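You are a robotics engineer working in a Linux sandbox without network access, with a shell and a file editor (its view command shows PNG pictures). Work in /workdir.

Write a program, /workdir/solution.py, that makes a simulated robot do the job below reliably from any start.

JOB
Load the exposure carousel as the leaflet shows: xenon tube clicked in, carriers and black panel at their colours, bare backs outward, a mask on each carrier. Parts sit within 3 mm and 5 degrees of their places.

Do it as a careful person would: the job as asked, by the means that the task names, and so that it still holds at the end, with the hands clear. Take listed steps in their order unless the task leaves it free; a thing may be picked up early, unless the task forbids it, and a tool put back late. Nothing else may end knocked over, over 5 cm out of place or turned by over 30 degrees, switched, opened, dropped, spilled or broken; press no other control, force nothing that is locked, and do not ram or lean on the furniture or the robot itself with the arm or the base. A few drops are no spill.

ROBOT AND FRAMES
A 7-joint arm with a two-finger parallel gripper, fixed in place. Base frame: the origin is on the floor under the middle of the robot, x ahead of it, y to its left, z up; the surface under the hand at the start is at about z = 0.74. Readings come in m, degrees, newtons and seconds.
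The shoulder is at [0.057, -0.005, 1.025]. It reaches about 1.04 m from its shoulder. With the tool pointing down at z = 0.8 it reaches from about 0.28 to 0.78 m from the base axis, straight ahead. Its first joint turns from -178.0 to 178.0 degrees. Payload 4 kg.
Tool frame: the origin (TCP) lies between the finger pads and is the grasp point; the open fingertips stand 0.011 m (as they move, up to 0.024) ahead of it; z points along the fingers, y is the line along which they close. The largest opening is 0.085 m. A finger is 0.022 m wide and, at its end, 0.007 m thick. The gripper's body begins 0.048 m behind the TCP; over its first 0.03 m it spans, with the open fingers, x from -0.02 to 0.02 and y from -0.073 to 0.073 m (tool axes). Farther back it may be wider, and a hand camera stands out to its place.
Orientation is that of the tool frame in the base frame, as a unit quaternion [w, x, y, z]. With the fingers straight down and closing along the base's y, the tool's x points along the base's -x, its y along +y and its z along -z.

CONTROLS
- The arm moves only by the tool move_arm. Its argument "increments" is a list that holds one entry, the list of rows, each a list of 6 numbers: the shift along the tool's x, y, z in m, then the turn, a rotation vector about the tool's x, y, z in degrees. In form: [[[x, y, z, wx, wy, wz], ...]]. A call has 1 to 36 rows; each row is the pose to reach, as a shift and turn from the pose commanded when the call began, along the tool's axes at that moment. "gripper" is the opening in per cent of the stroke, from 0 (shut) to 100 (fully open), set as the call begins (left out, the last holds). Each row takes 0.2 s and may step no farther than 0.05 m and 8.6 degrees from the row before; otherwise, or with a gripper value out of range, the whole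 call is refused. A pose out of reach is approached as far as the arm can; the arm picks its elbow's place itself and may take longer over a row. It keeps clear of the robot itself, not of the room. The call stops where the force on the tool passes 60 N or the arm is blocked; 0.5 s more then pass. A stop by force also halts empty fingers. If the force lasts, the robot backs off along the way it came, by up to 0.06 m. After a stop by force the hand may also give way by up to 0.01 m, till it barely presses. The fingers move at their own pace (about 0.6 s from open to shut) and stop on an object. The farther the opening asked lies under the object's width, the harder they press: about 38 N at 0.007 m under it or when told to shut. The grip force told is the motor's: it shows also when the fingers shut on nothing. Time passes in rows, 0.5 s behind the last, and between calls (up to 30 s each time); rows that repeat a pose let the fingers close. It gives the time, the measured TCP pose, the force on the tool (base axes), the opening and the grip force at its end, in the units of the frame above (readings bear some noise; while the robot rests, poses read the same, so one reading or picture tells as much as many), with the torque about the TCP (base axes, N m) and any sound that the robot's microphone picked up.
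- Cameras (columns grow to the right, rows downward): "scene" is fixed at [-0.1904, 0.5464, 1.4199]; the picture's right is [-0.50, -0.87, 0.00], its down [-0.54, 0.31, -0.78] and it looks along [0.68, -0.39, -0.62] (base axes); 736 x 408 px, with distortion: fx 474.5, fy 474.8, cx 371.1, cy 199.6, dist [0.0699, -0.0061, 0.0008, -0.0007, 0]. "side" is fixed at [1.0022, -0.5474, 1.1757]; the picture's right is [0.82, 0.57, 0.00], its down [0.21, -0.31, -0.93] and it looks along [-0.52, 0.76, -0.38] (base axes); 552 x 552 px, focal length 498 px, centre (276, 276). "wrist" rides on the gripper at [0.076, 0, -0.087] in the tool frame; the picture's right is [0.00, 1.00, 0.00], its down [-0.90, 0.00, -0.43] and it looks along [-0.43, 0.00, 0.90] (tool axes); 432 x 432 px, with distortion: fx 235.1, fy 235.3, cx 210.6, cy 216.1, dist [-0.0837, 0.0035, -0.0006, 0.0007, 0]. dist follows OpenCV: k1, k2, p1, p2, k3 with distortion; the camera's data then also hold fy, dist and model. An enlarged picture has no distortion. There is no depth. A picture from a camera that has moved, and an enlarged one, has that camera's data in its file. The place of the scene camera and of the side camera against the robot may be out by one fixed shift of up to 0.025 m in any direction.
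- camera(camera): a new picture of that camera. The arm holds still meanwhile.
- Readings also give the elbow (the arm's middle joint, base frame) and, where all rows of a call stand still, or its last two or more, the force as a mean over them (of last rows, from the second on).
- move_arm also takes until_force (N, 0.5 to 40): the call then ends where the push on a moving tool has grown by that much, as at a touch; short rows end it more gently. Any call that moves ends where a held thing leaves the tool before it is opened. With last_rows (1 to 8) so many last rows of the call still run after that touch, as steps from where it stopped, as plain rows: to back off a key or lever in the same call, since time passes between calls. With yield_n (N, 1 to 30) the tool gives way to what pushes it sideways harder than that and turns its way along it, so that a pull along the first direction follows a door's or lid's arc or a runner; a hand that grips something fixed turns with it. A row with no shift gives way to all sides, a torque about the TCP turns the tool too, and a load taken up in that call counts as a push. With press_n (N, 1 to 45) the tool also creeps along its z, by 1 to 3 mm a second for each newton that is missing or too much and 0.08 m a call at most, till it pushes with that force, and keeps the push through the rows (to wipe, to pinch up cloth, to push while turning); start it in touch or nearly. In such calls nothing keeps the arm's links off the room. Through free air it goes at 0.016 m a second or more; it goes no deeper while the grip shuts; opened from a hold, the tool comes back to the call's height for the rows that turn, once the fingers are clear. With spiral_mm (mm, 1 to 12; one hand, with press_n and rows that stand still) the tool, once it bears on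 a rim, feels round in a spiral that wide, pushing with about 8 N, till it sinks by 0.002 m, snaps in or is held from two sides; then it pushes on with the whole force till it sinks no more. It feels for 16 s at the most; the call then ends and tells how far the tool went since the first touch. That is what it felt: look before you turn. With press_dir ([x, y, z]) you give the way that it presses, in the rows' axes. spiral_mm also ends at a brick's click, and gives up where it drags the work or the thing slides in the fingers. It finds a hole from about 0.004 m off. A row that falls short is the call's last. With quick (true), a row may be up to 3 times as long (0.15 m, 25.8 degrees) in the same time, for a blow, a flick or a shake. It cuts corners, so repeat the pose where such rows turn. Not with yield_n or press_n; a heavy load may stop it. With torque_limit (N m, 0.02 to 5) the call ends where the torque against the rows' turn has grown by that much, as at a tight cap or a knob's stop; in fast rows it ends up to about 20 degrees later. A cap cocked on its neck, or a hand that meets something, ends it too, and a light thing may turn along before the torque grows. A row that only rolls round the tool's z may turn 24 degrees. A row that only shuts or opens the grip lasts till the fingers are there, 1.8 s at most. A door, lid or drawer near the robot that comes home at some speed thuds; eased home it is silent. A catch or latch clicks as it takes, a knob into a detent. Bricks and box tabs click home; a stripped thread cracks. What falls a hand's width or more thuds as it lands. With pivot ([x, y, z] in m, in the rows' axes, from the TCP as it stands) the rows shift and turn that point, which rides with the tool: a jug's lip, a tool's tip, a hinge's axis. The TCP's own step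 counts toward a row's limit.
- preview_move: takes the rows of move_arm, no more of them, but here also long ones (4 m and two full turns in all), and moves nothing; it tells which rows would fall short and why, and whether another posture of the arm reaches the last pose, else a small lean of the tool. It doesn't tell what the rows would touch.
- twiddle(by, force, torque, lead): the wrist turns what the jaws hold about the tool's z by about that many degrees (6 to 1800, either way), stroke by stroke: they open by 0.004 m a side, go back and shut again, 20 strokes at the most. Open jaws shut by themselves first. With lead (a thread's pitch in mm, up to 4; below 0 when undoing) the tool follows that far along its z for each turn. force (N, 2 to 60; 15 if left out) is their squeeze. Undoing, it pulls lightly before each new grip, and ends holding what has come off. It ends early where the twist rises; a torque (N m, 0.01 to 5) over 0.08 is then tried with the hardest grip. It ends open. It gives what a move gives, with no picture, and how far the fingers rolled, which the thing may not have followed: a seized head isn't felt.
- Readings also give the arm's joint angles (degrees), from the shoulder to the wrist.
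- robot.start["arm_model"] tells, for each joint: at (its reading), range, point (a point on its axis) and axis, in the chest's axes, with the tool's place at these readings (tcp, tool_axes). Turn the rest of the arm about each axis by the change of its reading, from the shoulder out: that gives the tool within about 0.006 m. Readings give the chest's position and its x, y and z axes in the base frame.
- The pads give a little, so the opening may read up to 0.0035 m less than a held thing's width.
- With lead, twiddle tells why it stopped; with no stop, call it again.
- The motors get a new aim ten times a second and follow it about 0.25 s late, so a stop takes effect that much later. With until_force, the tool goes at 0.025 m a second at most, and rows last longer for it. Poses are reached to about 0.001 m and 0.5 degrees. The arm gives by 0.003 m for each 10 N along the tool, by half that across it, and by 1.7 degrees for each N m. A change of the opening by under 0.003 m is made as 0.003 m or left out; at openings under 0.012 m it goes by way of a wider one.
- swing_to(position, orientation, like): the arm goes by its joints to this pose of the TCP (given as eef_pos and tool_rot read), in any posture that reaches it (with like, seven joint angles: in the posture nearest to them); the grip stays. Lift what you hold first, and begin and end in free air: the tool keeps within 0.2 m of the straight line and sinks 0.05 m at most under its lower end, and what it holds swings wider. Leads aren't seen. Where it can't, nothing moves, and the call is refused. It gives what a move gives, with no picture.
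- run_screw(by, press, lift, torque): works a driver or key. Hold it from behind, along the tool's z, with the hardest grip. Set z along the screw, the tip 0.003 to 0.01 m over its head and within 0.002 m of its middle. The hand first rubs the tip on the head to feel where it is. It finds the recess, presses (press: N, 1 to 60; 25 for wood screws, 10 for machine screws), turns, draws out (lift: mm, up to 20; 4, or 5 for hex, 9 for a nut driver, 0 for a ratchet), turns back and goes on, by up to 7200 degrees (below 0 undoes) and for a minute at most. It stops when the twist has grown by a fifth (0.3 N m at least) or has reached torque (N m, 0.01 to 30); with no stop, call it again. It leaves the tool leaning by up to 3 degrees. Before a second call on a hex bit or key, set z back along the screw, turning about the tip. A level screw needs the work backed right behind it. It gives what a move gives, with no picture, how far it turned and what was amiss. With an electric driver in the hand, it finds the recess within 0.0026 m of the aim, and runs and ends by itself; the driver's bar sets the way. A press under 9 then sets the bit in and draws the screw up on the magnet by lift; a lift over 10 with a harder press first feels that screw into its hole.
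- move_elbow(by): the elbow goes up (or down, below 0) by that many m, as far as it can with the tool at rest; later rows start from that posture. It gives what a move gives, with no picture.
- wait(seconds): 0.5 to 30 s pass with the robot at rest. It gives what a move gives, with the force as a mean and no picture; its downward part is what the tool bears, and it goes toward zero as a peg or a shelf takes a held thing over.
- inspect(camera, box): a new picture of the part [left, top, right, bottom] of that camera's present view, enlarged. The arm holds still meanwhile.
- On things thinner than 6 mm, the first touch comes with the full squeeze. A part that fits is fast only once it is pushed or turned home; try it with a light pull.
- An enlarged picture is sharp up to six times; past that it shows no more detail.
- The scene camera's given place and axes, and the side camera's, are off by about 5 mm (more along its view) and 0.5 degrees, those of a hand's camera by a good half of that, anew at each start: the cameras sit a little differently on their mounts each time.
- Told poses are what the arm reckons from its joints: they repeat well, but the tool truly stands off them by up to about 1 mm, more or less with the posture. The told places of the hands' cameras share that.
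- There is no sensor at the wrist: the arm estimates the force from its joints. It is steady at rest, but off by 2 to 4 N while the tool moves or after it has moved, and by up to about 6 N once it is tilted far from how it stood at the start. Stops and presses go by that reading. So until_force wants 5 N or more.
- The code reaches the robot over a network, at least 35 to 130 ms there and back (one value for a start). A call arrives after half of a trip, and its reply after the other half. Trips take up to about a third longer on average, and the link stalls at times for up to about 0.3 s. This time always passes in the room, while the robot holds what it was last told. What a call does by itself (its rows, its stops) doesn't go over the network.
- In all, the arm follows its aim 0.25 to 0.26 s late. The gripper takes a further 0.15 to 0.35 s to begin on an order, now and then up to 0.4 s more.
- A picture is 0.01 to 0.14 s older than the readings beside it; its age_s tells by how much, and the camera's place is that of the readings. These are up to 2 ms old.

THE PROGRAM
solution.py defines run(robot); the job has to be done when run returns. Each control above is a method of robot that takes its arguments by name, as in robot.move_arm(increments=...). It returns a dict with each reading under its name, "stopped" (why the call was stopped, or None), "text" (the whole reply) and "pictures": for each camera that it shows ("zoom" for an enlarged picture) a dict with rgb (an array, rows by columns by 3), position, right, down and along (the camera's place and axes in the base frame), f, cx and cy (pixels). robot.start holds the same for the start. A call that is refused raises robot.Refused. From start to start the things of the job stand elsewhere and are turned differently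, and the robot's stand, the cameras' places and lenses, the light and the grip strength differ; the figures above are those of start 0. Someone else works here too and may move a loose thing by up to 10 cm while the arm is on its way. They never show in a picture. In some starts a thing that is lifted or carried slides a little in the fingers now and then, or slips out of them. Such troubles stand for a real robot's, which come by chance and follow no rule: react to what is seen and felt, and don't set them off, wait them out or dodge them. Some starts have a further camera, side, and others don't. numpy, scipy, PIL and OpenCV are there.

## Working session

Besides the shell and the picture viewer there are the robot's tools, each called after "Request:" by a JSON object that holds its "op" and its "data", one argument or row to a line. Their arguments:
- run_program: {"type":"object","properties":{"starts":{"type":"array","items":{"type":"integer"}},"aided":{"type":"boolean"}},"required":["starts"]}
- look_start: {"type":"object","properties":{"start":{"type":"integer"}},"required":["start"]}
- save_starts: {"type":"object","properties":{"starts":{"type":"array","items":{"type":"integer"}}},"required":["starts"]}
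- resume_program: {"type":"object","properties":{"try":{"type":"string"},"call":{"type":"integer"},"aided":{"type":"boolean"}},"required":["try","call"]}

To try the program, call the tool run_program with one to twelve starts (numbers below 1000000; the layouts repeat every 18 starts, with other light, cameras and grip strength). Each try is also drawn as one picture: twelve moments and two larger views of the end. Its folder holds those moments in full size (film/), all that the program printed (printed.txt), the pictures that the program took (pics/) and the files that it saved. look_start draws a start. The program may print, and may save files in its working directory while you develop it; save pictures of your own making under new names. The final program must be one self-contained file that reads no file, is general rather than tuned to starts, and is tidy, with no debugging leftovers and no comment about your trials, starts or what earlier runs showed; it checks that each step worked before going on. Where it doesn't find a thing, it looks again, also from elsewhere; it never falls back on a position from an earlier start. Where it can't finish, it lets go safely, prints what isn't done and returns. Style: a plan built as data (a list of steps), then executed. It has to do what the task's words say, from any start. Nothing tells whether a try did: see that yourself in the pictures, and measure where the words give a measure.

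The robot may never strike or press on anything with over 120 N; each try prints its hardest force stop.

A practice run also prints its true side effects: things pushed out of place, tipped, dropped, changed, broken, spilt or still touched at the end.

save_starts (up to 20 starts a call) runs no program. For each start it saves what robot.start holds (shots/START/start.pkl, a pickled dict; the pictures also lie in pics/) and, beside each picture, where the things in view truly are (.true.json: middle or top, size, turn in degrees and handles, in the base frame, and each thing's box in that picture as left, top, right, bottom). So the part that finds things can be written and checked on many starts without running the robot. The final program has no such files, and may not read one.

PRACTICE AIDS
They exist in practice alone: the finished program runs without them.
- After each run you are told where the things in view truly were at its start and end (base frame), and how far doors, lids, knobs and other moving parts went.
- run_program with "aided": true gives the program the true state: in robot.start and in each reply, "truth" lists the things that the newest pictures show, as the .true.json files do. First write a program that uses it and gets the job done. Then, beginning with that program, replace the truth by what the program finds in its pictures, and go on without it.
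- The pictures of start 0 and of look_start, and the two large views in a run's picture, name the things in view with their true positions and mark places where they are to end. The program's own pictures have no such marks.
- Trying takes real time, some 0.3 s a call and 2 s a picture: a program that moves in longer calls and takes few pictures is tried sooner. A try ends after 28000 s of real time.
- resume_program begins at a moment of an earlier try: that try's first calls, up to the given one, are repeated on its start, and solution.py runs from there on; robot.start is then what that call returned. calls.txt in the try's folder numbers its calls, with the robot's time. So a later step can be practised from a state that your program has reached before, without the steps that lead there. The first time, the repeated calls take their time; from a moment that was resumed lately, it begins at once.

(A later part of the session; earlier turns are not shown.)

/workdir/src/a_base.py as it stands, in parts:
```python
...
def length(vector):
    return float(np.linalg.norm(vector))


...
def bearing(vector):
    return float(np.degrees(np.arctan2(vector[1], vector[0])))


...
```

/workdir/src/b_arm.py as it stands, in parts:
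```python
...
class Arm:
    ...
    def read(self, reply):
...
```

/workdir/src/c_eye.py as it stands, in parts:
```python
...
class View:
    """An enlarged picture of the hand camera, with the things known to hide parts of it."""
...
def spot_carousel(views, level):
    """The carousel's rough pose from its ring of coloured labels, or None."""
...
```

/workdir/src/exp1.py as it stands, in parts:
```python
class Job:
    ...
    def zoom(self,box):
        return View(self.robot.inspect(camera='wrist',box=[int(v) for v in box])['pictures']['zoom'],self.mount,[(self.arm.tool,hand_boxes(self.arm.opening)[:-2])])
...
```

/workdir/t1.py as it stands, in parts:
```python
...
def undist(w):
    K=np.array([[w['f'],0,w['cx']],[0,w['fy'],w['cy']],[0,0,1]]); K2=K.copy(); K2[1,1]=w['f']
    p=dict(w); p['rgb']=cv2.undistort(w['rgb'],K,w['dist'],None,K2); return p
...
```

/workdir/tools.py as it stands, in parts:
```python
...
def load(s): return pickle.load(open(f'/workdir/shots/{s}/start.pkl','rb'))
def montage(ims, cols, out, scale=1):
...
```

```bash
cd /workdir; cat src/dev0.py src/exp1.py; cat tools.py; nproc; free -g
```

```text
import json, time
LOG=open('log.txt','w'); REC=[]
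def log(*a):
    print(*[np.round(x,4).tolist() if isinstance(x,np.ndarray) else (round(x,4) if isinstance(x,float) else x) for x in a],file=LOG,flush=True)
class Rec:
    def __init__(s,r): s.r=r; s.start=r.start; s.Refused=r.Refused; s.n=0; s.truth=r.start.get('truth'); s.tag=''; s.f=open('rec.jsonl','w')
    def __getattr__(s,name):
        def call(**kw):
            t=time.time(); s.n+=1
            rep=getattr(s.r,name)(**kw)
            if rep.get('truth'): s.truth=rep['truth']
            extra={k:v for k,v in rep.items() if k not in('text','truth','pictures','chest position','chest axes','elbow')}
            s.f.write(json.dumps(dict(n=s.n,name=name,tag=s.tag,kw=kw,rep=extra,truth=rep.get('truth') if name=='inspect' else None,dt=time.time()-t),default=lambda o:np.asarray(o).tolist())+'\n'); s.f.flush()
            if name!='inspect':
                odd={k:v for k,v in extra.items() if k not in('time','eef_pos','tool_rot','wrist_force','moment','grip_width','gripper_force','joint angles',"joints allow a turn about the tool's z of") and v is not None}
                log('    ',s.n,name[:5],len(kw.get('increments',[[]])[0]),{k:v for k,v in kw.items() if k not in('increments','position','orientation','like')} or '',rep.get('time'),rep.get('eef_pos'),rep.get('wrist_force'),rep.get('grip_width'),rep.get('gripper_force'),[round(j) for j in rep.get('joint angles',[])],odd or '')
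            return rep
        return call
def desc(T): return (T[:3,3]*1000).round(1).tolist(), Rotation.from_matrix(T[:3,:3]).as_euler('xyz',True).round(1).tolist()
class Job:
    def __init__(self, robot):
        self.robot, self.arm = robot, Arm(robot)
        self.mount=np.eye(4); self.lens=robot.start['pictures']['wrist']; self.table=TABLE_Z
        self.parts=[]; self.carousel=None
    def zoom(self,box):
        return View(self.robot.inspect(camera='wrist',box=[int(v) for v in box])['pictures']['zoom'],self.mount,[(self.arm.tool,hand_boxes(self.arm.opening)[:-2])])
    def look(self,points,margin=0.008):
        axes=np.array([[0,1,0],[-0.9026,0,-0.4305],[-0.4305,0,0.9026]])
        X=(carry(inverse(self.arm.tool),points)-CAMERA_AT)@axes.T
        x=X[:,:2]/X[:,2:]; r2=(x**2).sum(1)[:,None]; d=self.lens['dist']; u=x*(1+d[0]*r2+d[1]*r2*r2)*self.lens['f']+[self.lens['cx'],self.lens['cy']]
        h=max(34,np.ptp(u,axis=0).max()/2+margin/X[:,2].min()*self.lens['f']); c=np.clip((u.min(0)+u.max(0))/2,h,432-h)
        return self.zoom(np.clip(np.r_[c-h,c+h],0,432))
    def eye_pose(self,eye,yaw,tilt=0):
        R=pointing_down(yaw,tilt); return shift(*(np.array(eye)-R[:3,:3]@CAMERA_AT))@R
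    def obstacles(self,skip):
        pts=[carry(p.frame,p.kind.shell) for p in self.parts if p not in skip]
        pts+=[carry(self.carousel,round_shell(0.113,0.001))]+[carry(self.carousel@slot_frame(i),box_shell(*SLOT_HALF,SLOT_TOP)) for i in range(7)]
        return np.vstack(pts)
def run(robot):
    robot=Rec(robot); J=Job(robot); arm=J.arm
    sc=robot.start['pictures']['scene']; aim=sc['position']+sc['along']*(TABLE_Z-sc['position'][2])/sc['along'][2]; az=bearing(aim-arm.shoulder)
    def survey_pose(a): return J.eye_pose(np.r_[(arm.shoulder+0.43*heading(a))[:2],TABLE_Z+0.55],a,20)
    arm.line(arm.raised(arm.aim,1.12)); arm.swing(survey_pose(az))
    V=[]; robot.tag='survey'
    for a in (az,az+35,az-35):
        arm.travel(survey_pose(a),1.1); V+=[J.zoom([0,0,244,244]),J.zoom([188,0,432,244])]
    car=spot_carousel(V,TABLE_Z+PLATE); log('carousel',desc(car)); C=car[:3,3]; az=bearing(C-arm.shoulder)
    robot.tag='calib'; W=[]
    for dy,h,b,s,t in [(-120,0.27,0.02,0,0),(-120,0.38,0.10,0.05,0),(-40,0.27,-0.03,0,25),(-40,0.26,0.09,-0.04,0),(40,0.38,0.03,0,10),(40,0.26,0.08,0.04,0),(120,0.27,0.02,0,0),(120,0.30,0.10,-0.05,0)]:
        arm.travel(arm.raised(J.eye_pose(C+[0,0,h]+b*heading(az+dy)+s*heading(az+dy+90),az+dy,t),0),0.9); robot.wait(seconds=0.5)
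        W.append(J.look(carry(car,circle(0.11,0,16)[:,:3]),0.01))
    car,J.mount,ag=calibrate(W,car); J.carousel=car; log('calib',desc(car),desc(J.mount),ag); J.table=car[2,3]-PLATE
    names,cost=name_colours([colour_at(W,carry(car,label_points(i))) for i in range(7)]); log(names,cost)
    T={}
    for t in robot.start['truth']:
        k={'cover mask':MASK,'filter cover':COVER,'filter cylinder':CYLINDER,'xenon tube':TUBE}.get(t['name'],CARRIER)
        J.parts.append(Part(t['name'],k,standing((*t['centre'][:2],t['foot_top_z'][0]),t['yaw'])))
    get=lambda n:[p for p in J.parts if p.name.startswith(n)]
    steps=[(get('xenon')[0],car),(get('filter cyl')[0],car),(get('filter cover')[0],car@shift(z=0.115))]
    for c in ('black','yellow','blue','green','orange','red','purple'): steps.append((get(c)[0],car@slot_frame(names.index(c))))
    masks=sorted(get('cover mask'),key=lambda p:length(p.frame[:2,3]))
    for m,c in zip(masks,HUES): steps.append((m,car@slot_frame(names.index(c))@shift(z=SLOT_TOP)))
    for part,seat in steps:
        k=part.kind; log('=====',part.name); obs=J.obstacles([part]); best=None
        safe=car[2,3]+0.152
        for side,tilt in product(k.sides,(0,8,16,24,32)):
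            if k is CARRIER and side==270: continue
            G=grip_frame(k,side,tilt); pick=part.frame@G; w=k.width(side); op=min(STROKE,w+(0.007 if k is CARRIER else 0.016))
            sp=min(arm.spare(pick),arm.spare(shift(z=0.04)@pick))
            if sp<-0.004: continue
            cl=clearance(pick,op,obs,J.table)
            c1=tilt/10+max(0,0.03-sp)*100+max(0,0.008-cl)*1000+max(0,abs(arm.posture(pick)[0][6])-120)/30
            for yaw in (ALL_ROUND if k.round else (0,180) if k is MASK else (0,)):
                goal=seat@turn('z',yaw); put=goal@G
                sp2=min(arm.spare(put),arm.spare(shift(z=safe-goal[2,3]-(0.01 if k is MASK else 0))@put))
                c=c1+max(0,0.03-sp2)*100+(100 if sp2<-0.004 else 0)+max(0,abs(arm.posture(put)[0][6])-120)/30
                if best is None or c<best[0]: best=(c,side,tilt,yaw,G,goal,w,op,sp,sp2,cl)
        if best is None: log('NO PLAN'); continue
        c,side,tilt,yaw,G,goal,w,op,sp,sp2,cl=best; log('plan',c,side,tilt,yaw,'spare',sp,sp2,'clear',cl)
        pick=part.frame@G; free=safe+0.025
        top=part.top(); camdir=heading(bearing(pick[:3,0]))
        hover=shift(z=k.depth+0.025)@pick
        over=shift(*(top-carry(hover,CAMERA_AT))[:2]*0.7)@hover
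        over=arm.raised(over,free)
        arm.grip(STROKE); arm.travel(over,free); robot.tag='over '+part.name; pts=carry(part.frame,k.shell); v1=J.look(pts[pts[:,2]>top[2]-0.04],0.015)
        arm.line(arm.raised(hover,0)); robot.tag='hover '+part.name; v2=J.look(pts[pts[:,2]>top[2]-0.04],0.006)
        f,sup=fit_edges([v1,v2],k.outline,part.frame,ways(0.005,0.005,yaw=(23 if k is COVER else 0 if k.round else 6)),ways(z=0.001)); log('fit',robot.n,desc(inverse(part.frame)@f),sup)
        if sup>0.4 and length(f[:3,3]-part.frame[:3,3])<0.003:
            part.frame=shift(*(f[:3,3]-part.frame[:3,3]))@part.frame if k.round else f
        pick=part.frame@G
        arm.grip(op); arm.line(shift(z=k.depth+0.004)@pick); arm.settle(shift(z=k.depth+0.004)@pick); arm.line(pick,0.006,until_force=8); arm.settle(pick)
        arm.grip(w-0.008); arm.run_rows([arm.aim]*2); held=inverse(arm.tool)@part.frame
        arm.line(shift(z=0.035)@arm.aim,0.012)
        robot.tag='lifted '+part.name; J.look(carry(arm.tool@held,k.shell))
        hi=safe+(arm.tool[2,3]-(arm.tool@held)[2,3])
        look=shift(z=k.mouth+0.025)@goal@inverse(held)
        if k is MASK: look=shift(*-0.05*heading(bearing(look[:3,0])))@look
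        arm.travel(arm.raised(look,0),hi)
        robot.tag='held '+part.name; pts=carry(arm.tool@held,k.shell); v1=J.look(pts,0.005)
        robot.tag='foot '+part.name; v2=J.look(np.vstack([pts[pts[:,2]<pts[:,2].min()+0.005],carry(goal@shift(z=k.mouth),k.shell[k.shell[:,2]<0.001])]),0.012)
        Ry=turn('z',side)
        f,sup=fit_edges([v1,v2],lambda e:carry_edges(inverse(Ry),k.outline(carry(Ry,e))),arm.tool@held@Ry,ways(x=0.004,z=0.004,pitch=3,about=k.height-0.01),ways(y=0.001,roll=0.5,yaw=1,about=k.height-0.01)); log('inhand',robot.n,desc(inverse(arm.tool@held@Ry)@f),sup)
        if k is MASK:
            base=seat@shift(z=-SLOT_TOP); f,sup=fit_edges([v2],CARRIER.outline,base,ways(0.004,0.004,yaw=2),ways(z=0.001)); log('head',desc(inverse(base)@f),sup)
        else:
            f,sup=fit_edges([v2],carousel_outline,car,ways(0.002,0.002)); log('local',desc(inverse(car)@f),sup)
        foot=held[:3,3]; entry=shift(z=k.mouth+0.003)@goal@inverse(held)
        arm.line(shift(z=0.008)@entry); arm.line(entry); arm.settle(entry,foot)
        ok=arm.line(shift(z=-0.009)@arm.aim,0.0015,until_force=7); log('entered',ok,desc(inverse(goal)@arm.tool@held))
        if ok:
            rest=0.06 if k is MASK else -0.0015
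            if k is MASK:
                obs=J.obstacles([part]+[p for p in J.parts if p.kind is CARRIER and length(p.frame[:2,3]-goal[:2,3])<0.01])
                for rest in np.arange(0.02,0.09,0.004):
                    if clearance(shift(z=rest)@goal@inverse(held),w+0.006,obs,J.table)>0.004: break
                log('rest',rest)
            ok=arm.line(shift(z=rest-(arm.aim@held)[2,3]+goal[2,3])@arm.aim,0.004 if k is MASK else 0.002,until_force=7); log('down',ok,desc(inverse(goal)@arm.tool@held))
        if k is TUBE:
            for F in (20,30,45):
                arm.run_rows([arm.aim]*5,press_n=F,press_dir=(arm.aim[:3,:3].T@[0,0,-1]).tolist()); log('pressed',F,desc(inverse(goal)@arm.tool@held))
                if 'click' in arm.text: break
        arm.grip(w+0.007); arm.line(arm.raised(arm.aim,free)); part.frame=goal
        pts=carry(goal,k.shell); robot.tag='placed '+part.name; J.look(pts,0.01)
        t=min([t for t in robot.truth if t['name']==part.name],key=lambda t:length(np.array(t['centre'])-part.middle())); log('TRUE',(np.array(t['centre'])-part.middle())*1000,t['yaw'],t['tilt'],bearing(goal[:3,0]))
    arm.travel(J.eye_pose(C+[0,0,0.35]+0.1*heading(az),az),1.0); robot.tag='end'; J.look(carry(car,round_shell(0.11,0.13)))
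import pickle, json, numpy as np, cv2
def load(s): return pickle.load(open(f'/workdir/shots/{s}/start.pkl','rb'))
def montage(ims, cols, out, scale=1):
    ims=[cv2.imread(i) if isinstance(i,str) else i for i in ims]
    h=max(i.shape[0] for i in ims); w=max(i.shape[1] for i in ims)
    rows=(len(ims)+cols-1)//cols
    M=np.zeros((rows*h,cols*w,3),np.uint8)
    for k,i in enumerate(ims):
        M[k//cols*h:k//cols*h+i.shape[0],k%cols*w:k%cols*w+i.shape[1]]=i
    if scale!=1: M=cv2.resize(M,None,fx=scale,fy=scale,interpolation=cv2.INTER_AREA if scale<1 else cv2.INTER_CUBIC)
    cv2.imwrite(out,M)
2
               total        used        free      shared  buff/cache   available
Mem:               3           0           3           0           0           3
Swap:              0           0           0
```

```bash
cd /workdir; python3 -c "
from tools import *
import json
rec=[json.loads(l) for l in open('runs/006_start4/rec.jsonl')]
print([(r['n'],r['tag']) for r in rec if r['name']=='inspect'][:22])
import glob
p=sorted(glob.glob('runs/006_start4/pics/*zoom.png'))
print(p[:16])
montage(p[:6],3,'m1.png')
montage(['start0/pics/000_scene.png','start0/pics/000_side.png'],2,'m2.png')
"
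```

```text
[(4, 'survey'), (5, 'survey'), (7, 'survey'), (8, 'survey'), (10, 'survey'), (11, 'survey'), (14, 'calib'), (17, 'calib'), (20, 'calib'), (23, 'calib'), (26, 'calib'), (29, 'calib'), (32, 'calib'), (35, 'calib'), (39, 'over xenon tube'), (41, 'hover xenon tube'), (48, 'lifted xenon tube'), (52, 'held xenon tube'), (53, 'foot xenon tube'), (63, 'placed xenon tube'), (66, 'over filter cylinder'), (68, 'hover filter cylinder')]
['runs/006_start4/pics/005_zoom.png', 'runs/006_start4/pics/006_zoom.png', 'runs/006_start4/pics/008_zoom.png', 'runs/006_start4/pics/009_zoom.png', 'runs/006_start4/pics/012_zoom.png', 'runs/006_start4/pics/013_zoom.png', 'runs/006_start4/pics/017_zoom.png', 'runs/006_start4/pics/020_zoom.png', 'runs/006_start4/pics/024_zoom.png', 'runs/006_start4/pics/027_zoom.png', 'runs/006_start4/pics/031_zoom.png', 'runs/006_start4/pics/034_zoom.png', 'runs/006_start4/pics/038_zoom.png', 'runs/006_start4/pics/041_zoom.png', 'runs/006_start4/pics/047_zoom.png', 'runs/006_start4/pics/049_zoom.png']
```

View /workdir/m1.png

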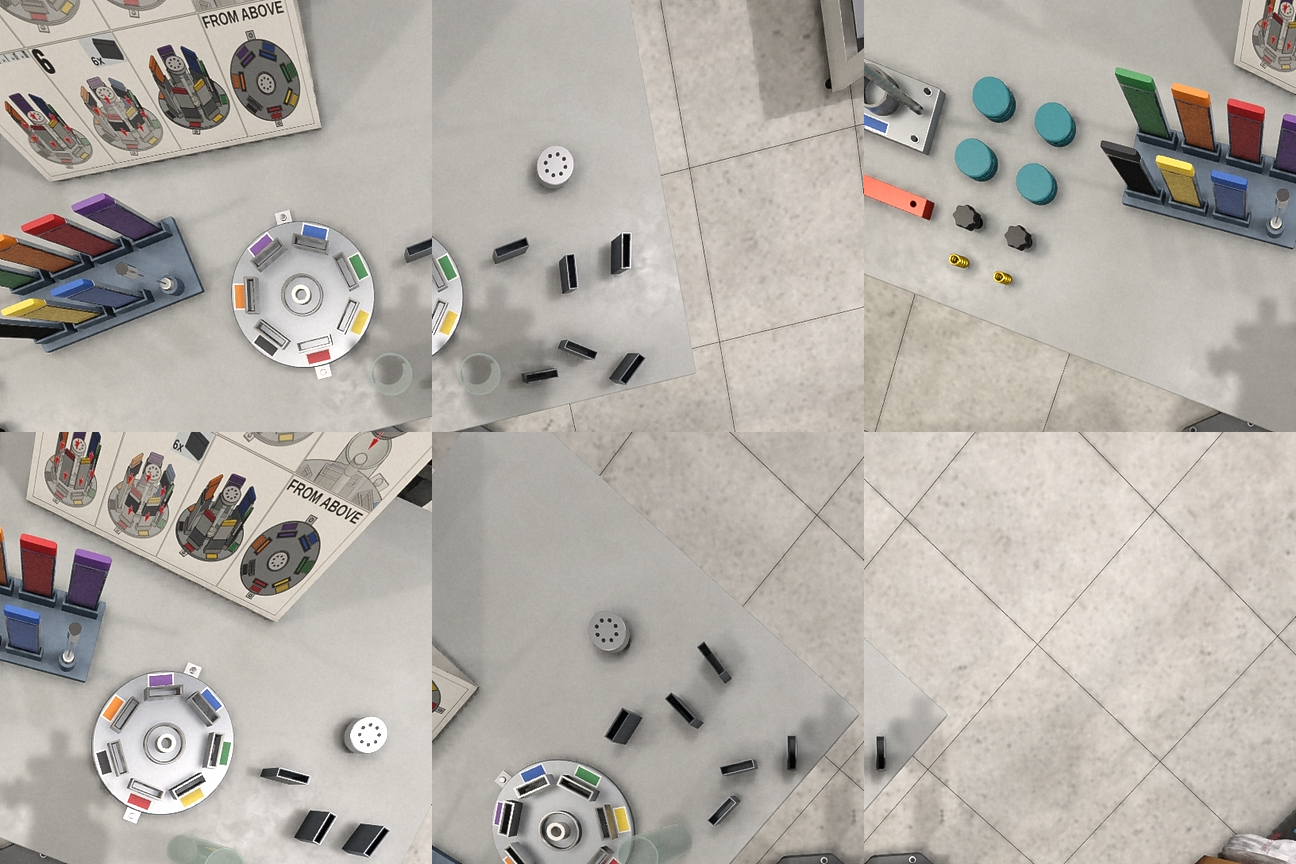

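View /workdir/m2.png

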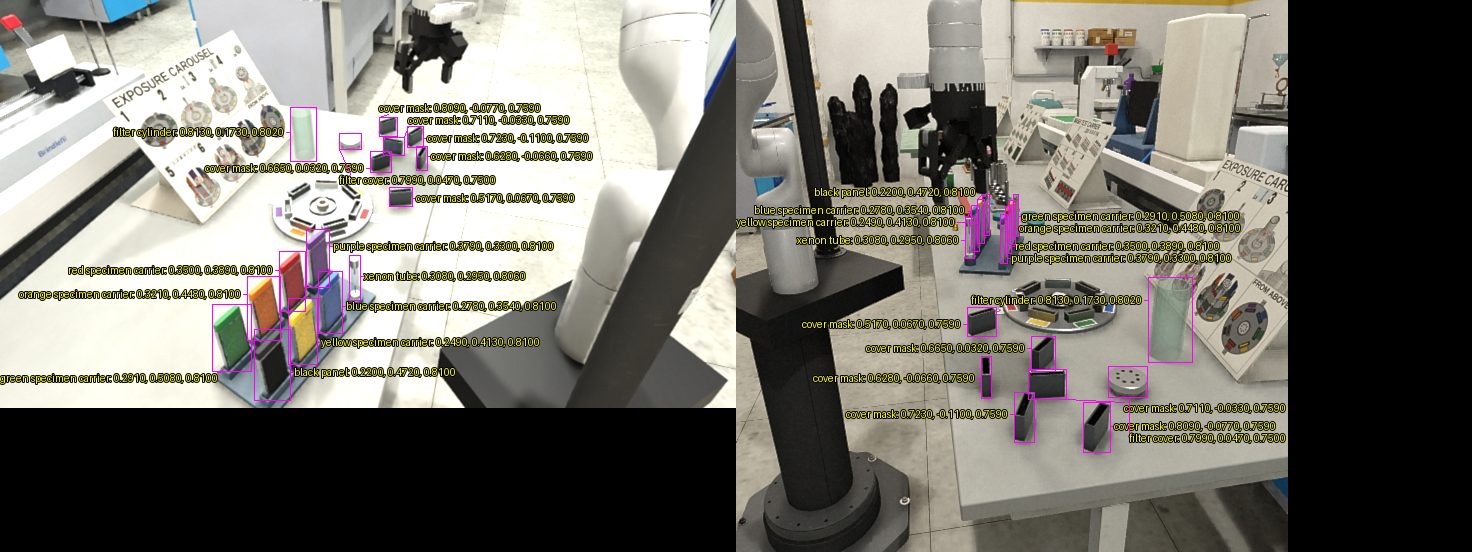

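```bash
cd /workdir; grep -n "left the tool" runs/006_start4/log.txt | cut -c1-260; echo; awk '/===== filter cover/{f=1} /===== black/{f=0} f' runs/006_start4/log.txt | cut -c1-230; grep -E "^(inhand|=====|fit|local|head)" runs/006_start4/log.txt | cut -c1-120
```

```text
112:     117 move_ 5  141.6 [0.7333, 0.2574, 0.9208] [1.0, 0.7, -0.3] 0.0483 0.0 [23, 64, 0, 22, 6, 88, -48] {'stopped': 'stopped in row 5: the held thing left the tool; the commanded pose is now the measured one', 'stopped in row 5': 'the held thing left the 
565:     539 move_ 5  591.3 [0.6777, 0.103, 0.9106] [1.0, -0.3, 0.2] 0.0048 0.2 [4, 51, -14, 54, 11, 77, 18] {'stopped': 'stopped in row 4: the held thing left the tool; the commanded pose is now the measured one', 'stopped in row 4': 'the held thing left the 

===== filter cover
plan 0.8 180 8 0 spare 0.031 0.1582 clear 0.0153
     99 move_ 1 {'gripper': 99.99999999999999} 121.3 [0.4428, 0.3724, 0.9234] [1.2, -0.5, -0.8] 0.0849 0.2 [37, 37, -13, 78, 9, 67, -47] {'mean force': [1.41, -0.53, -0.81]}
     100 move_ 8  124.4 [0.6927, 0.2771, 0.9248] [1.1, 0.9, -0.8] 0.0849 0.1 [26, 56, -2, 39, 8, 80, -53] 
     102 move_ 5  126.2 [0.7316, 0.2591, 0.8044] [1.0, -0.7, -1.3] 0.0849 0.0 [23, 67, -1, 38, 7, 70, -51] 
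fit 103 ([-1.3, -0.3, -1.8], [0.0, 0.0, 0.3]) 0.6485
     104 move_ 1 {'gripper': 84.70588235294119} 128.6 [0.7314, 0.258, 0.8039] [1.5, 0.6, -1.3] 0.072 0.0 [23, 67, -1, 38, 7, 70, -51] {'mean force': [1.32, -0.02, -0.86]}
     105 move_ 1  130.1 [0.7337, 0.2574, 0.7814] [1.7, 0.2, -1.0] 0.072 0.1 [23, 68, -1, 38, 7, 68, -51] 
     106 move_ 1  131.6 [0.7317, 0.2583, 0.7815] [1.6, -0.4, -1.5] 0.072 0.1 [23, 68, -1, 39, 7, 68, -51] 
     107 move_ 1  132.4 [0.7333, 0.2565, 0.7821] [1.0, -0.3, -1.5] 0.072 0.1 [23, 68, -1, 39, 7, 68, -51] 
     108 move_ 1  133.1 [0.7335, 0.258, 0.7822] [1.1, -1.2, -1.3] 0.072 0.0 [23, 68, -1, 38, 7, 68, -51] 
     109 move_ 1  133.9 [0.7332, 0.2567, 0.7815] [1.5, -1.5, -1.2] 0.072 0.0 [23, 68, -1, 39, 7, 68, -51] 
     110 move_ 3 {'until_force': 8} 135.0 [0.733, 0.2575, 0.7661] [0.9, -0.3, 0.7] 0.072 0.1 [23, 69, -1, 39, 7, 66, -51] 
     111 move_ 1  135.8 [0.7328, 0.2575, 0.769] [1.3, -0.1, -0.4] 0.072 0.1 [23, 69, -1, 39, 7, 67, -51] 
     112 move_ 1  136.5 [0.7329, 0.2575, 0.7677] [1.1, -0.7, 0.0] 0.072 0.0 [23, 69, -1, 39, 7, 66, -51] 
     113 move_ 1 {'gripper': 56.47058823529411} 137.9 [0.7329, 0.2574, 0.7679] [1.1, -0.4, 0.4] 0.0561 31.1 [23, 69, -1, 39, 7, 66, -51] {'mean force': [0.95, -0.63, 0.26]}
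     114 move_ 2  138.8 [0.7329, 0.2575, 0.7679] [0.9, -0.5, 0.2] 0.0561 32.0 [23, 69, -1, 39, 7, 66, -51] {'mean force': [0.95, -0.65, 0.21]}
     115 move_ 3  140.0 [0.7327, 0.2578, 0.802] [1.2, 0.0, -1.5] 0.0561 31.3 [23, 67, -1, 37, 7, 70, -50] 
     117 move_ 5  141.6 [0.7333, 0.2574, 0.9208] [1.0, 0.7, -0.3] 0.0483 0.0 [23, 64, 0, 22, 6, 88, -48] {'stopped': 'stopped in row 5: the held thing left the tool; the commanded pose is now the measured one', 'stopped in row 5':
     118 move_ 17  145.6 [0.4433, 0.3702, 0.9293] [1.3, -0.4, -0.7] 0.0483 0.0 [18, 39, -37, 82, 18, 62, 53] 
     119 move_ 1  146.4 [0.4434, 0.3702, 0.9274] [1.1, 0.1, 0.3] 0.0483 0.0 [18, 39, -37, 82, 18, 62, 53] 
inhand 121 ([-0.7, 0.0, -4.6], [0.0, -1.6, 0.2]) 0.219
local ([-0.3, -0.0, 0.0], [0.0, 0.0, 0.0]) 0.7822
     122 move_ 1  147.3 [0.4436, 0.3706, 0.9133] [0.9, 0.1, 0.3] 0.0483 0.0 [19, 40, -37, 83, 18, 60, 53] 
     123 move_ 1  148.2 [0.4429, 0.3704, 0.9047] [2.1, -1.5, -0.5] 0.0483 0.1 [19, 41, -36, 84, 19, 59, 52] 
     124 move_ 1  148.9 [0.4433, 0.3706, 0.9051] [1.9, -1.4, -0.2] 0.0483 0.2 [19, 41, -36, 84, 19, 59, 52] 
     125 move_ 1  149.7 [0.4442, 0.3692, 0.9051] [1.3, -0.5, -0.8] 0.0483 0.0 [19, 41, -36, 84, 19, 59, 53] 
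     126 move_ 1  150.5 [0.4431, 0.3693, 0.9064] [1.8, -0.7, -0.8] 0.0483 0.0 [19, 40, -37, 84, 19, 59, 53] 
     127 move_ 1  151.2 [0.4432, 0.3705, 0.9049] [1.2, -0.1, 0.0] 0.0483 0.0 [19, 41, -36, 84, 19, 59, 52] 
     128 move_ 7 {'until_force': 7} 153.2 [0.4439, 0.3707, 0.8976] [0.9, -0.5, 3.4] 0.0489 0.9 [19, 41, -36, 84, 19, 58, 52] 
entered True ([-0.5, 0.9, 5.5], [0.2, -0.1, -0.2])
     129 move_ 3 {'until_force': 7} 154.6 [0.4433, 0.3708, 0.8997] [-1.4, -1.5, 5.4] 0.0387 1.8 [19, 41, -36, 84, 19, 58, 52] {'stopped': "stopped in row 3: the force on the tool changed by as much as was asked; the commanded pose
down False ([-0.8, 0.2, 7.6], [-0.0, -0.1, -0.2])
     130 move_ 1 {'gripper': 74.11764705882352} 156.2 [0.443, 0.37, 0.899] [0.3, 0.6, 0.3] 0.0633 0.0 [19, 41, -36, 84, 19, 58, 52] {'mean force': [0.34, 0.71, 0.28]}
     131 move_ 1  156.9 [0.4426, 0.3706, 0.9221] [1.7, 0.2, -1.0] 0.0627 0.0 [19, 40, -37, 82, 18, 62, 53] 
TRUE [273.095, -152.5357, -122.4451] 156.0 0 -70.8096
===== xenon tube
fit 41 ([1.1, 0.3, -0.5], [0.0, 0.0, 0.0]) 0.6775
inhand 53 ([-3.3, -0.6, -1.9], [-0.1, 1.5, -0.0]) 0.7158
local ([-0.2, -0.4, 0.0], [0.0, 0.0, 0.0]) 0.7476
===== filter cylinder
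fit 68 ([-0.9, 0.1, -0.6], [0.0, 0.0, 0.0]) 0.3701
inhand 88 ([-0.6, 0.3, -3.4], [0.1, 0.0, -0.0]) 0.6738
local ([-0.1, -0.6, 0.0], [0.0, 0.0, 0.0]) 0.6361
===== filter cover
fit 103 ([-1.3, -0.3, -1.8], [0.0, 0.0, 0.3]) 0.6485
inhand 121 ([-0.7, 0.0, -4.6], [0.0, -1.6, 0.2]) 0.219
local ([-0.3, -0.0, 0.0], [0.0, 0.0, 0.0]) 0.7822
===== black panel
fit 137 ([-0.2, -0.2, -2.5], [0.0, 0.0, -0.7]) 0.6333
inhand 154 ([0.4, 0.2, -0.9], [0.1, -0.2, 0.4]) 0.7352
local ([-0.2, -0.0, 0.0], [0.0, 0.0, 0.0]) 0.6671
===== yellow specimen carrier
fit 167 ([-0.6, 0.5, -0.0], [0.0, 0.0, -0.8]) 0.4861
inhand 183 ([0.1, -0.3, -6.2], [0.0, 0.3, 0.0]) 0.6469
local ([-0.1, 0.0, 0.0], [0.0, 0.0, 0.0]) 0.6382
===== blue specimen carrier
fit 196 ([0.5, 0.9, -2.6], [0.0, 0.0, -0.2]) 0.6632
inhand 216 ([-0.8, 0.2, -4.0], [0.1, -0.1, -0.0]) 0.7575
local ([0.2, -0.6, 0.0], [0.0, 0.0, 0.0]) 0.6479
===== green specimen carrier
fit 231 ([0.1, 0.9, -2.0], [0.0, 0.0, -0.4]) 0.6297
inhand 247 ([-0.9, -0.3, -1.3], [-0.1, 0.1, -0.0]) 0.6864
local ([-0.0, 0.1, 0.0], [0.0, 0.0, 0.0]) 0.6416
===== orange specimen carrier
fit 263 ([-0.1, 1.1, -1.8], [0.0, 0.0, -0.3]) 0.6738
inhand 276 ([0.4, 0.7, -1.5], [0.1, -0.1, -0.0]) 0.7582
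local ([-0.6, 0.0, 0.0], [0.0, 0.0, 0.0]) 0.6451
===== red specimen carrier
fit 292 ([-0.1, 1.0, -2.4], [0.0, 0.0, 0.1]) 0.5893
inhand 310 ([-0.5, -0.6, -6.5], [-0.2, -0.0, -0.2]) 0.6968
local ([0.3, -0.5, 0.0], [0.0, 0.0, 0.0]) 0.6336
===== purple specimen carrier
fit 323 ([0.5, 0.9, -1.1], [0.0, 0.0, 0.9]) 0.496
inhand 340 ([-1.1, 0.3, -2.5], [0.0, -0.2, -0.6]) 0.7893
local ([-0.2, -0.3, 0.0], [0.0, 0.0, 0.0]) 0.6656
===== cover mask
fit 356 ([0.4, 0.1, 0.1], [0.0, 0.0, -0.1]) 0.8562
inhand 372 ([-0.7, 0.2, -2.1], [-0.2, -0.1, 0.0]) 0.7148
head ([0.3, 0.4, -0.4], [0.0, 0.0, -1.4]) 0.6665
===== cover mask
fit 385 ([1.1, -0.7, 0.1], [0.0, 0.0, -0.4]) 0.7877
inhand 402 ([-5.7, 0.3, -5.8], [-0.1, 2.4, -0.6]) 0.6008
head ([0.1, 0.4, 0.5], [0.0, 0.0, -1.2]) 0.7332
===== cover mask
fit 418 ([1.7, -0.4, -0.0], [0.0, 0.0, 0.3]) 0.5779
inhand 438 ([0.0, -0.2, -0.4], [-0.0, 0.0, -0.2]) 0.6291
head ([0.6, 0.3, 0.2], [0.0, 0.0, 0.8]) 0.7282
===== cover mask
fit 454 ([1.3, -1.1, 0.1], [0.0, 0.0, -0.1]) 0.6056
inhand 473 ([-0.3, -0.2, -2.1], [-0.1, -0.9, 1.0]) 0.6385
head ([0.1, -0.0, 0.4], [0.0, 0.0, 0.3]) 0.7562
===== cover mask
fit 489 ([-0.7, -0.0, -0.2], [0.0, 0.0, 0.4]) 0.6995
inhand 509 ([0.2, 0.4, -1.5], [0.2, -0.2, -0.3]) 0.6714
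head ([-0.1, -0.1, 0.1], [0.0, 0.0, 0.8]) 0.6623
===== cover mask
fit 525 ([-0.9, 0.6, 0.2], [0.0, 0.0, 0.1]) 0.6507
inhand 543 ([-2.2, 0.0, 1.1], [0.0, -0.4, 0.0]) 0.2306
head ([0.2, -0.1, -0.1], [0.0, 0.0, -0.4]) 0.6526
```

```bash
cd /workdir; cat > recs.py <<'E'
import json, glob, numpy as np, cv2
def pics(run):
    rec=[json.loads(l) for l in open(f'{run}/rec.jsonl')]
    ins=[r for r in rec if r['name']=='inspect']
    p=sorted(glob.glob(f'{run}/pics/*zoom.png'),key=lambda s:int(s.split('/')[-1].split('_')[0]))
    return [(r['n'],r['tag'],f,r) for r,f in zip(ins,p)]
E
python3 -c "
from tools import *; from recs import *
P=pics('runs/006_start4')
want=['held black panel','placed black panel','held yellow specimen carrier','placed yellow specimen carrier','over yellow specimen carrier','hover yellow specimen carrier','end','held xenon tube','hover filter cylinder']
montage([[f for n,t,f,r in P if t==w][0] for w in want],3,'m1.png')
"; awk '/===== xenon/{f=1} /===== filter cyl/{f=0} f' runs/006_start4/log.txt | tail -12 | cut -c1-330; cat runs/006_start4/pics/005_zoom.json
```

```text
entered True ([0.1, 0.2, 7.5], [-0.0, -0.1, -0.0])
     57 move_ 5 {'until_force': 7} 76.7 [0.4432, 0.3718, 0.8687] [1.4, 0.7, 0.2] 0.0159 29.5 [44, 40, 0, 83, -1, 57, -114] {'stopped': "stopped in row 5: the force on the tool changed by as much as was asked; the commanded pose now lies on the row's line, as far along as the tool got", 'stopped in row 5': "the force on the tool 
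down False ([-0.0, 0.3, 3.3], [-0.0, -0.1, -0.0])
     58 move_ 5 {'press_n': 20, 'press_dir': [0.0027881617133793763, 0.00047602760960135677, 0.9999959997679864]} 78.2 [0.4437, 0.372, 0.8672] [-2.4, -3.3, 18.8] 0.0159 29.6 [44, 40, 1, 83, -1, 57, -114] {'mean force': [-1.49, -2.01, 14.69], 'heard': 'snap'}
pressed 20 ([-0.3, 1.2, 1.8], [0.2, 0.0, -0.0])
     59 move_ 5 {'press_n': 30, 'press_dir': [0.005100255012750639, 0.003740187009350468, 0.9999799989999502]} 79.8 [0.4436, 0.3724, 0.8633] [-3.8, -4.5, 27.3] 0.0159 27.9 [44, 40, 1, 84, -1, 56, -114] {'mean force': [-3.71, -4.41, 26.08]}
pressed 30 ([-1.2, 1.5, -2.1], [0.3, 0.3, -0.0])
     60 move_ 5 {'press_n': 45, 'press_dir': [0.009044280372691555, 0.005848181293620103, 0.9999419982019444]} 81.3 [0.443, 0.3736, 0.8434] [-6.2, -4.7, 30.0] 0.0156 27.1 [44, 42, 1, 85, -1, 53, -114] {'mean force': [-5.14, -4.22, 29.03]}
pressed 45 ([-2.7, 1.5, -22.0], [0.4, 0.3, -0.0])
     61 move_ 1 {'gripper': 27.05882352941176} 83.3 [0.4423, 0.3731, 0.8434] [1.4, 0.2, 0.0] 0.0228 0.1 [44, 41, 1, 85, -1, 53, -114] {'mean force': [1.24, 0.18, -0.11]}
     62 move_ 3  84.5 [0.4432, 0.3722, 0.9061] [1.2, 0.0, -1.0] 0.0228 0.1 [45, 37, 1, 80, -1, 62, -114] 
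TRUE [-0.905, -0.5357, 2.5549] -71.0 0 -70.8096
{"position": [0.4269, 0.2229, 1.2897], "right": [0.5207, -0.8537, -0.0009], "down": [-0.85, -0.5185, 0.0933], "along": [-0.0802, -0.0478, -0.9956], "f": 343.5, "cx": 379.1, "cy": 387.3, "age_s": 0.035}
```

View /workdir/m1.png

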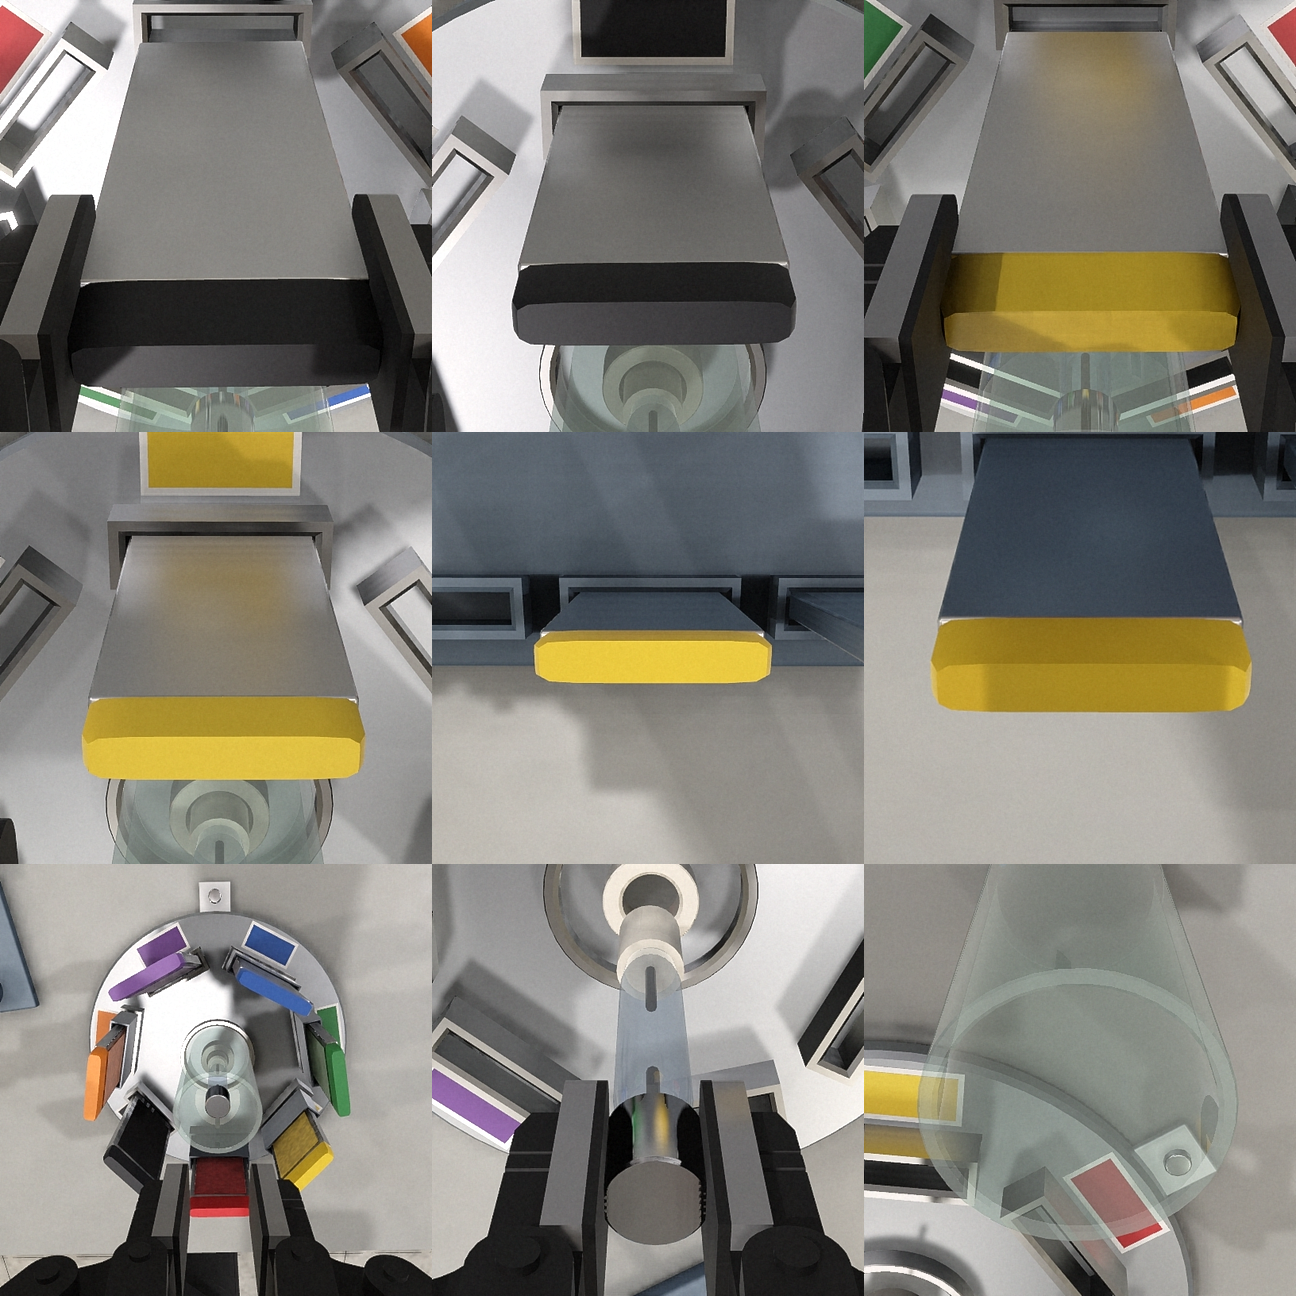

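```bash
cd /workdir; ls shots/0 shots/0/pics; python3 -c "
import json,glob,numpy as np
from tools import *
t=json.load(open(glob.glob('shots/0/pics/*scene*.true.json')[0]))
print(type(t), (t if isinstance(t,list) else t[list(t)[0]])[:1])
print([x['name'] for x in (t if isinstance(t,list) else t[list(t)[0]])])
s=load(0); print([k for k in s]); print(s.get('truth') is not None)
"; cat t1.py | head -30
```

```text
shots/0:
pics
start.pkl

shots/0/pics:
000_scene.json
000_scene.png
000_scene.true.json
000_side.json
000_side.png
000_side.true.json
000_wrist.json
000_wrist.png
000_wrist.true.json
exec(open('src/a_base.py').read()+open('src/b_arm.py').read()+open('src/c_eye.py').read())
import pickle,time
from tools import *
np.set_printoptions(precision=4,suppress=True,linewidth=150)
def undist(w):
    K=np.array([[w['f'],0,w['cx']],[0,w['fy'],w['cy']],[0,0,1]]); K2=K.copy(); K2[1,1]=w['f']
    p=dict(w); p['rgb']=cv2.undistort(w['rgb'],K,w['dist'],None,K2); return p
if __name__=='__main__':
  class R: pass
  for s in range(18):
    st=load(s); r=R(); r.start=st; a=Arm(r)
    v=View(undist(st['pictures']['wrist']),np.eye(4)); v2=View(undist(st['pictures']['scene']),np.eye(4))
    o=[]
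    for vv in (v,v2):
        c=spot_carousel([vv],0.75); o.append(None if c is None else (c[:2,3],round(bearing(c[:3,0])%(360/7),1),round(length(c[:2,3]-[.06,0]),3),round(bearing(c[:2,3]-[.06,0]))))
    aim=v2.on_level(v2.centre,0.74)
    print(s,o,round(bearing(aim-[.06,0,0])), (a.posture(a.tool)[0]-a.joints).round(0) if s in(1,2,7,17) else '')
  for st in (4,22,40):
    L=[l for l in pickle.load(open(f'runs/005_start{st}/log.pkl','rb')) if l[0] in('car',)]
    V=[View(l[1]['pictures']['zoom'],np.eye(4)) for l in L]; t=time.time()
    c=spot_carousel(V[1:2],0.75); c2,m,ag=calibrate(V,c)
    print(c[:3,3],c2[:3,3],m[:3,3],Rotation.from_matrix(m[:3,:3]).as_rotvec(True),ag,time.time()-t, name_colours([colour_at(V,carry(c2,label_points(i))) for i in range(7)]))Traceback (most recent call last):
  File "<string>", line 5, in <module>
    print(type(t), (t if isinstance(t,list) else t[list(t)[0]])[:1])
                   ~~~~~~~~~~~~~~~~~~~~~~~~~~~~~~~~~~~~~~~~~~~~^^^^
TypeError: 'float' object is not subscriptable
```

```bash
cd /workdir; head -c 700 shots/0/pics/000_scene.true.json; echo; cat > t2.py <<'E'
exec(open('t1.py').read().split("if __name__")[0])
import json,glob
def truth(s):
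    out={}
    for f in glob.glob(f'shots/{s}/pics/*.true.json'):
        d=json.load(open(f)); L=[v for v in d.values() if isinstance(v,list) and v and isinstance(v[0],dict)][0]
        for t in L: out[(t['name'],tuple(np.round(t['centre'],3)))]=t
    return list(out.values())
if __name__=='__main__':
  for s in range(18):
    st=load(s); T=truth(s)
    c=spot_carousel([View(undist(st['pictures'][k]),np.eye(4)) for k in ('wrist','scene')],0.75)
    az=bearing(c[:2,3]-[.06,0]) if c is not None else np.nan
    f=lambda L:(np.round([min(length(np.array(t['centre'][:2])-[.06,0]) for t in L),max(length(np.array(t['centre'][:2])-[.06,0]) for t in L)],2).tolist(),np.round([min(bearing(np.array(t['centre'][:2])-[.06,0])-az for t in L),max(bearing(np.array(t['centre'][:2])-[.06,0])-az for t in L)]).tolist())
    print(s,len(T),round(az) if c is not None else None,f([t for t in T if 'cover' in t['name'] or 'cyl' in t['name']]),f([t for t in T if not('cover' in t['name'] or 'cyl' in t['name'])]))
E
python3 t2.py; python3 -c "
from tools import *
montage([cv2.resize(load(s)['pictures']['scene']['rgb'][...,::-1],(490,272),interpolation=cv2.INTER_AREA) for s in range(18)],3,'m1.png')"
```

```text
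{"time_s": 0.0, "things": [{"name": "red specimen carrier", "centre": [0.35, 0.389, 0.81], "size": [0.045, 0.008, 0.12], "yaw": -64.0, "tilt": 0, "foot_top_z": [0.75, 0.87], "box": [279, 251, 305, 311]}, {"name": "cover mask", "centre": [0.665, 0.032, 0.759], "size": [0.05, 0.013, 0.038], "yaw": 93.0, "tilt": 0, "foot_top_z": [0.74, 0.778], "box": [370, 151, 391, 172]}, {"name": "yellow specimen carrier", "centre": [0.249, 0.413, 0.81], "size": [0.045, 0.008, 0.12], "yaw": -64.0, "tilt": 0, "foot_top_z": [0.75, 0.87], "box": [288, 298, 317, 364]}, {"name": "cover mask", "centre": [0.628, -0.066, 0.759], "size": [0.05, 0.013, 0.038], "yaw": -52.0, "tilt": 0, "foot_top_z": [0.74, 0.778], "box"
0 16 None ([0.46, 0.77], [nan, nan]) ([0.39, 0.56], [nan, nan])
1 16 34 ([0.48, 0.7], [-41.0, -12.0]) ([0.49, 0.59], [23.0, 46.0])
2 16 44 ([0.41, 0.78], [-39.0, -3.0]) ([0.59, 0.75], [16.0, 34.0])
3 16 24 ([0.48, 0.79], [-36.0, -9.0]) ([0.4, 0.51], [22.0, 49.0])
4 16 None ([0.4, 0.72], [nan, nan]) ([0.62, 0.75], [nan, nan])
5 16 28 ([0.45, 0.72], [-37.0, 14.0]) ([0.48, 0.63], [24.0, 46.0])
6 16 25 ([0.55, 0.8], [-30.0, -11.0]) ([0.52, 0.69], [22.0, 42.0])
7 16 None ([0.39, 0.66], [nan, nan]) ([0.45, 0.58], [nan, nan])
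8 16 39 ([0.42, 0.68], [-38.0, -14.0]) ([0.41, 0.61], [20.0, 42.0])
9 16 33 ([0.45, 0.77], [-32.0, 5.0]) ([0.59, 0.75], [18.0, 36.0])
10 16 34 ([0.51, 0.7], [-42.0, -11.0]) ([0.44, 0.53], [24.0, 49.0])
11 16 None ([0.39, 0.71], [nan, nan]) ([0.35, 0.53], [nan, nan])
12 16 35 ([0.42, 0.75], [-39.0, -17.0]) ([0.36, 0.52], [19.0, 47.0])
13 16 44 ([0.48, 0.71], [-44.0, 14.0]) ([0.65, 0.77], [15.0, 32.0])
14 16 39 ([0.53, 0.78], [-38.0, -11.0]) ([0.53, 0.72], [18.0, 36.0])
15 16 39 ([0.39, 0.67], [-38.0, -5.0]) ([0.5, 0.66], [22.0, 42.0])
16 16 29 ([0.44, 0.74], [-38.0, -9.0]) ([0.38, 0.57], [21.0, 45.0])
17 16 39 ([0.39, 0.7], [-49.0, -13.0]) ([0.51, 0.6], [20.0, 42.0])
```

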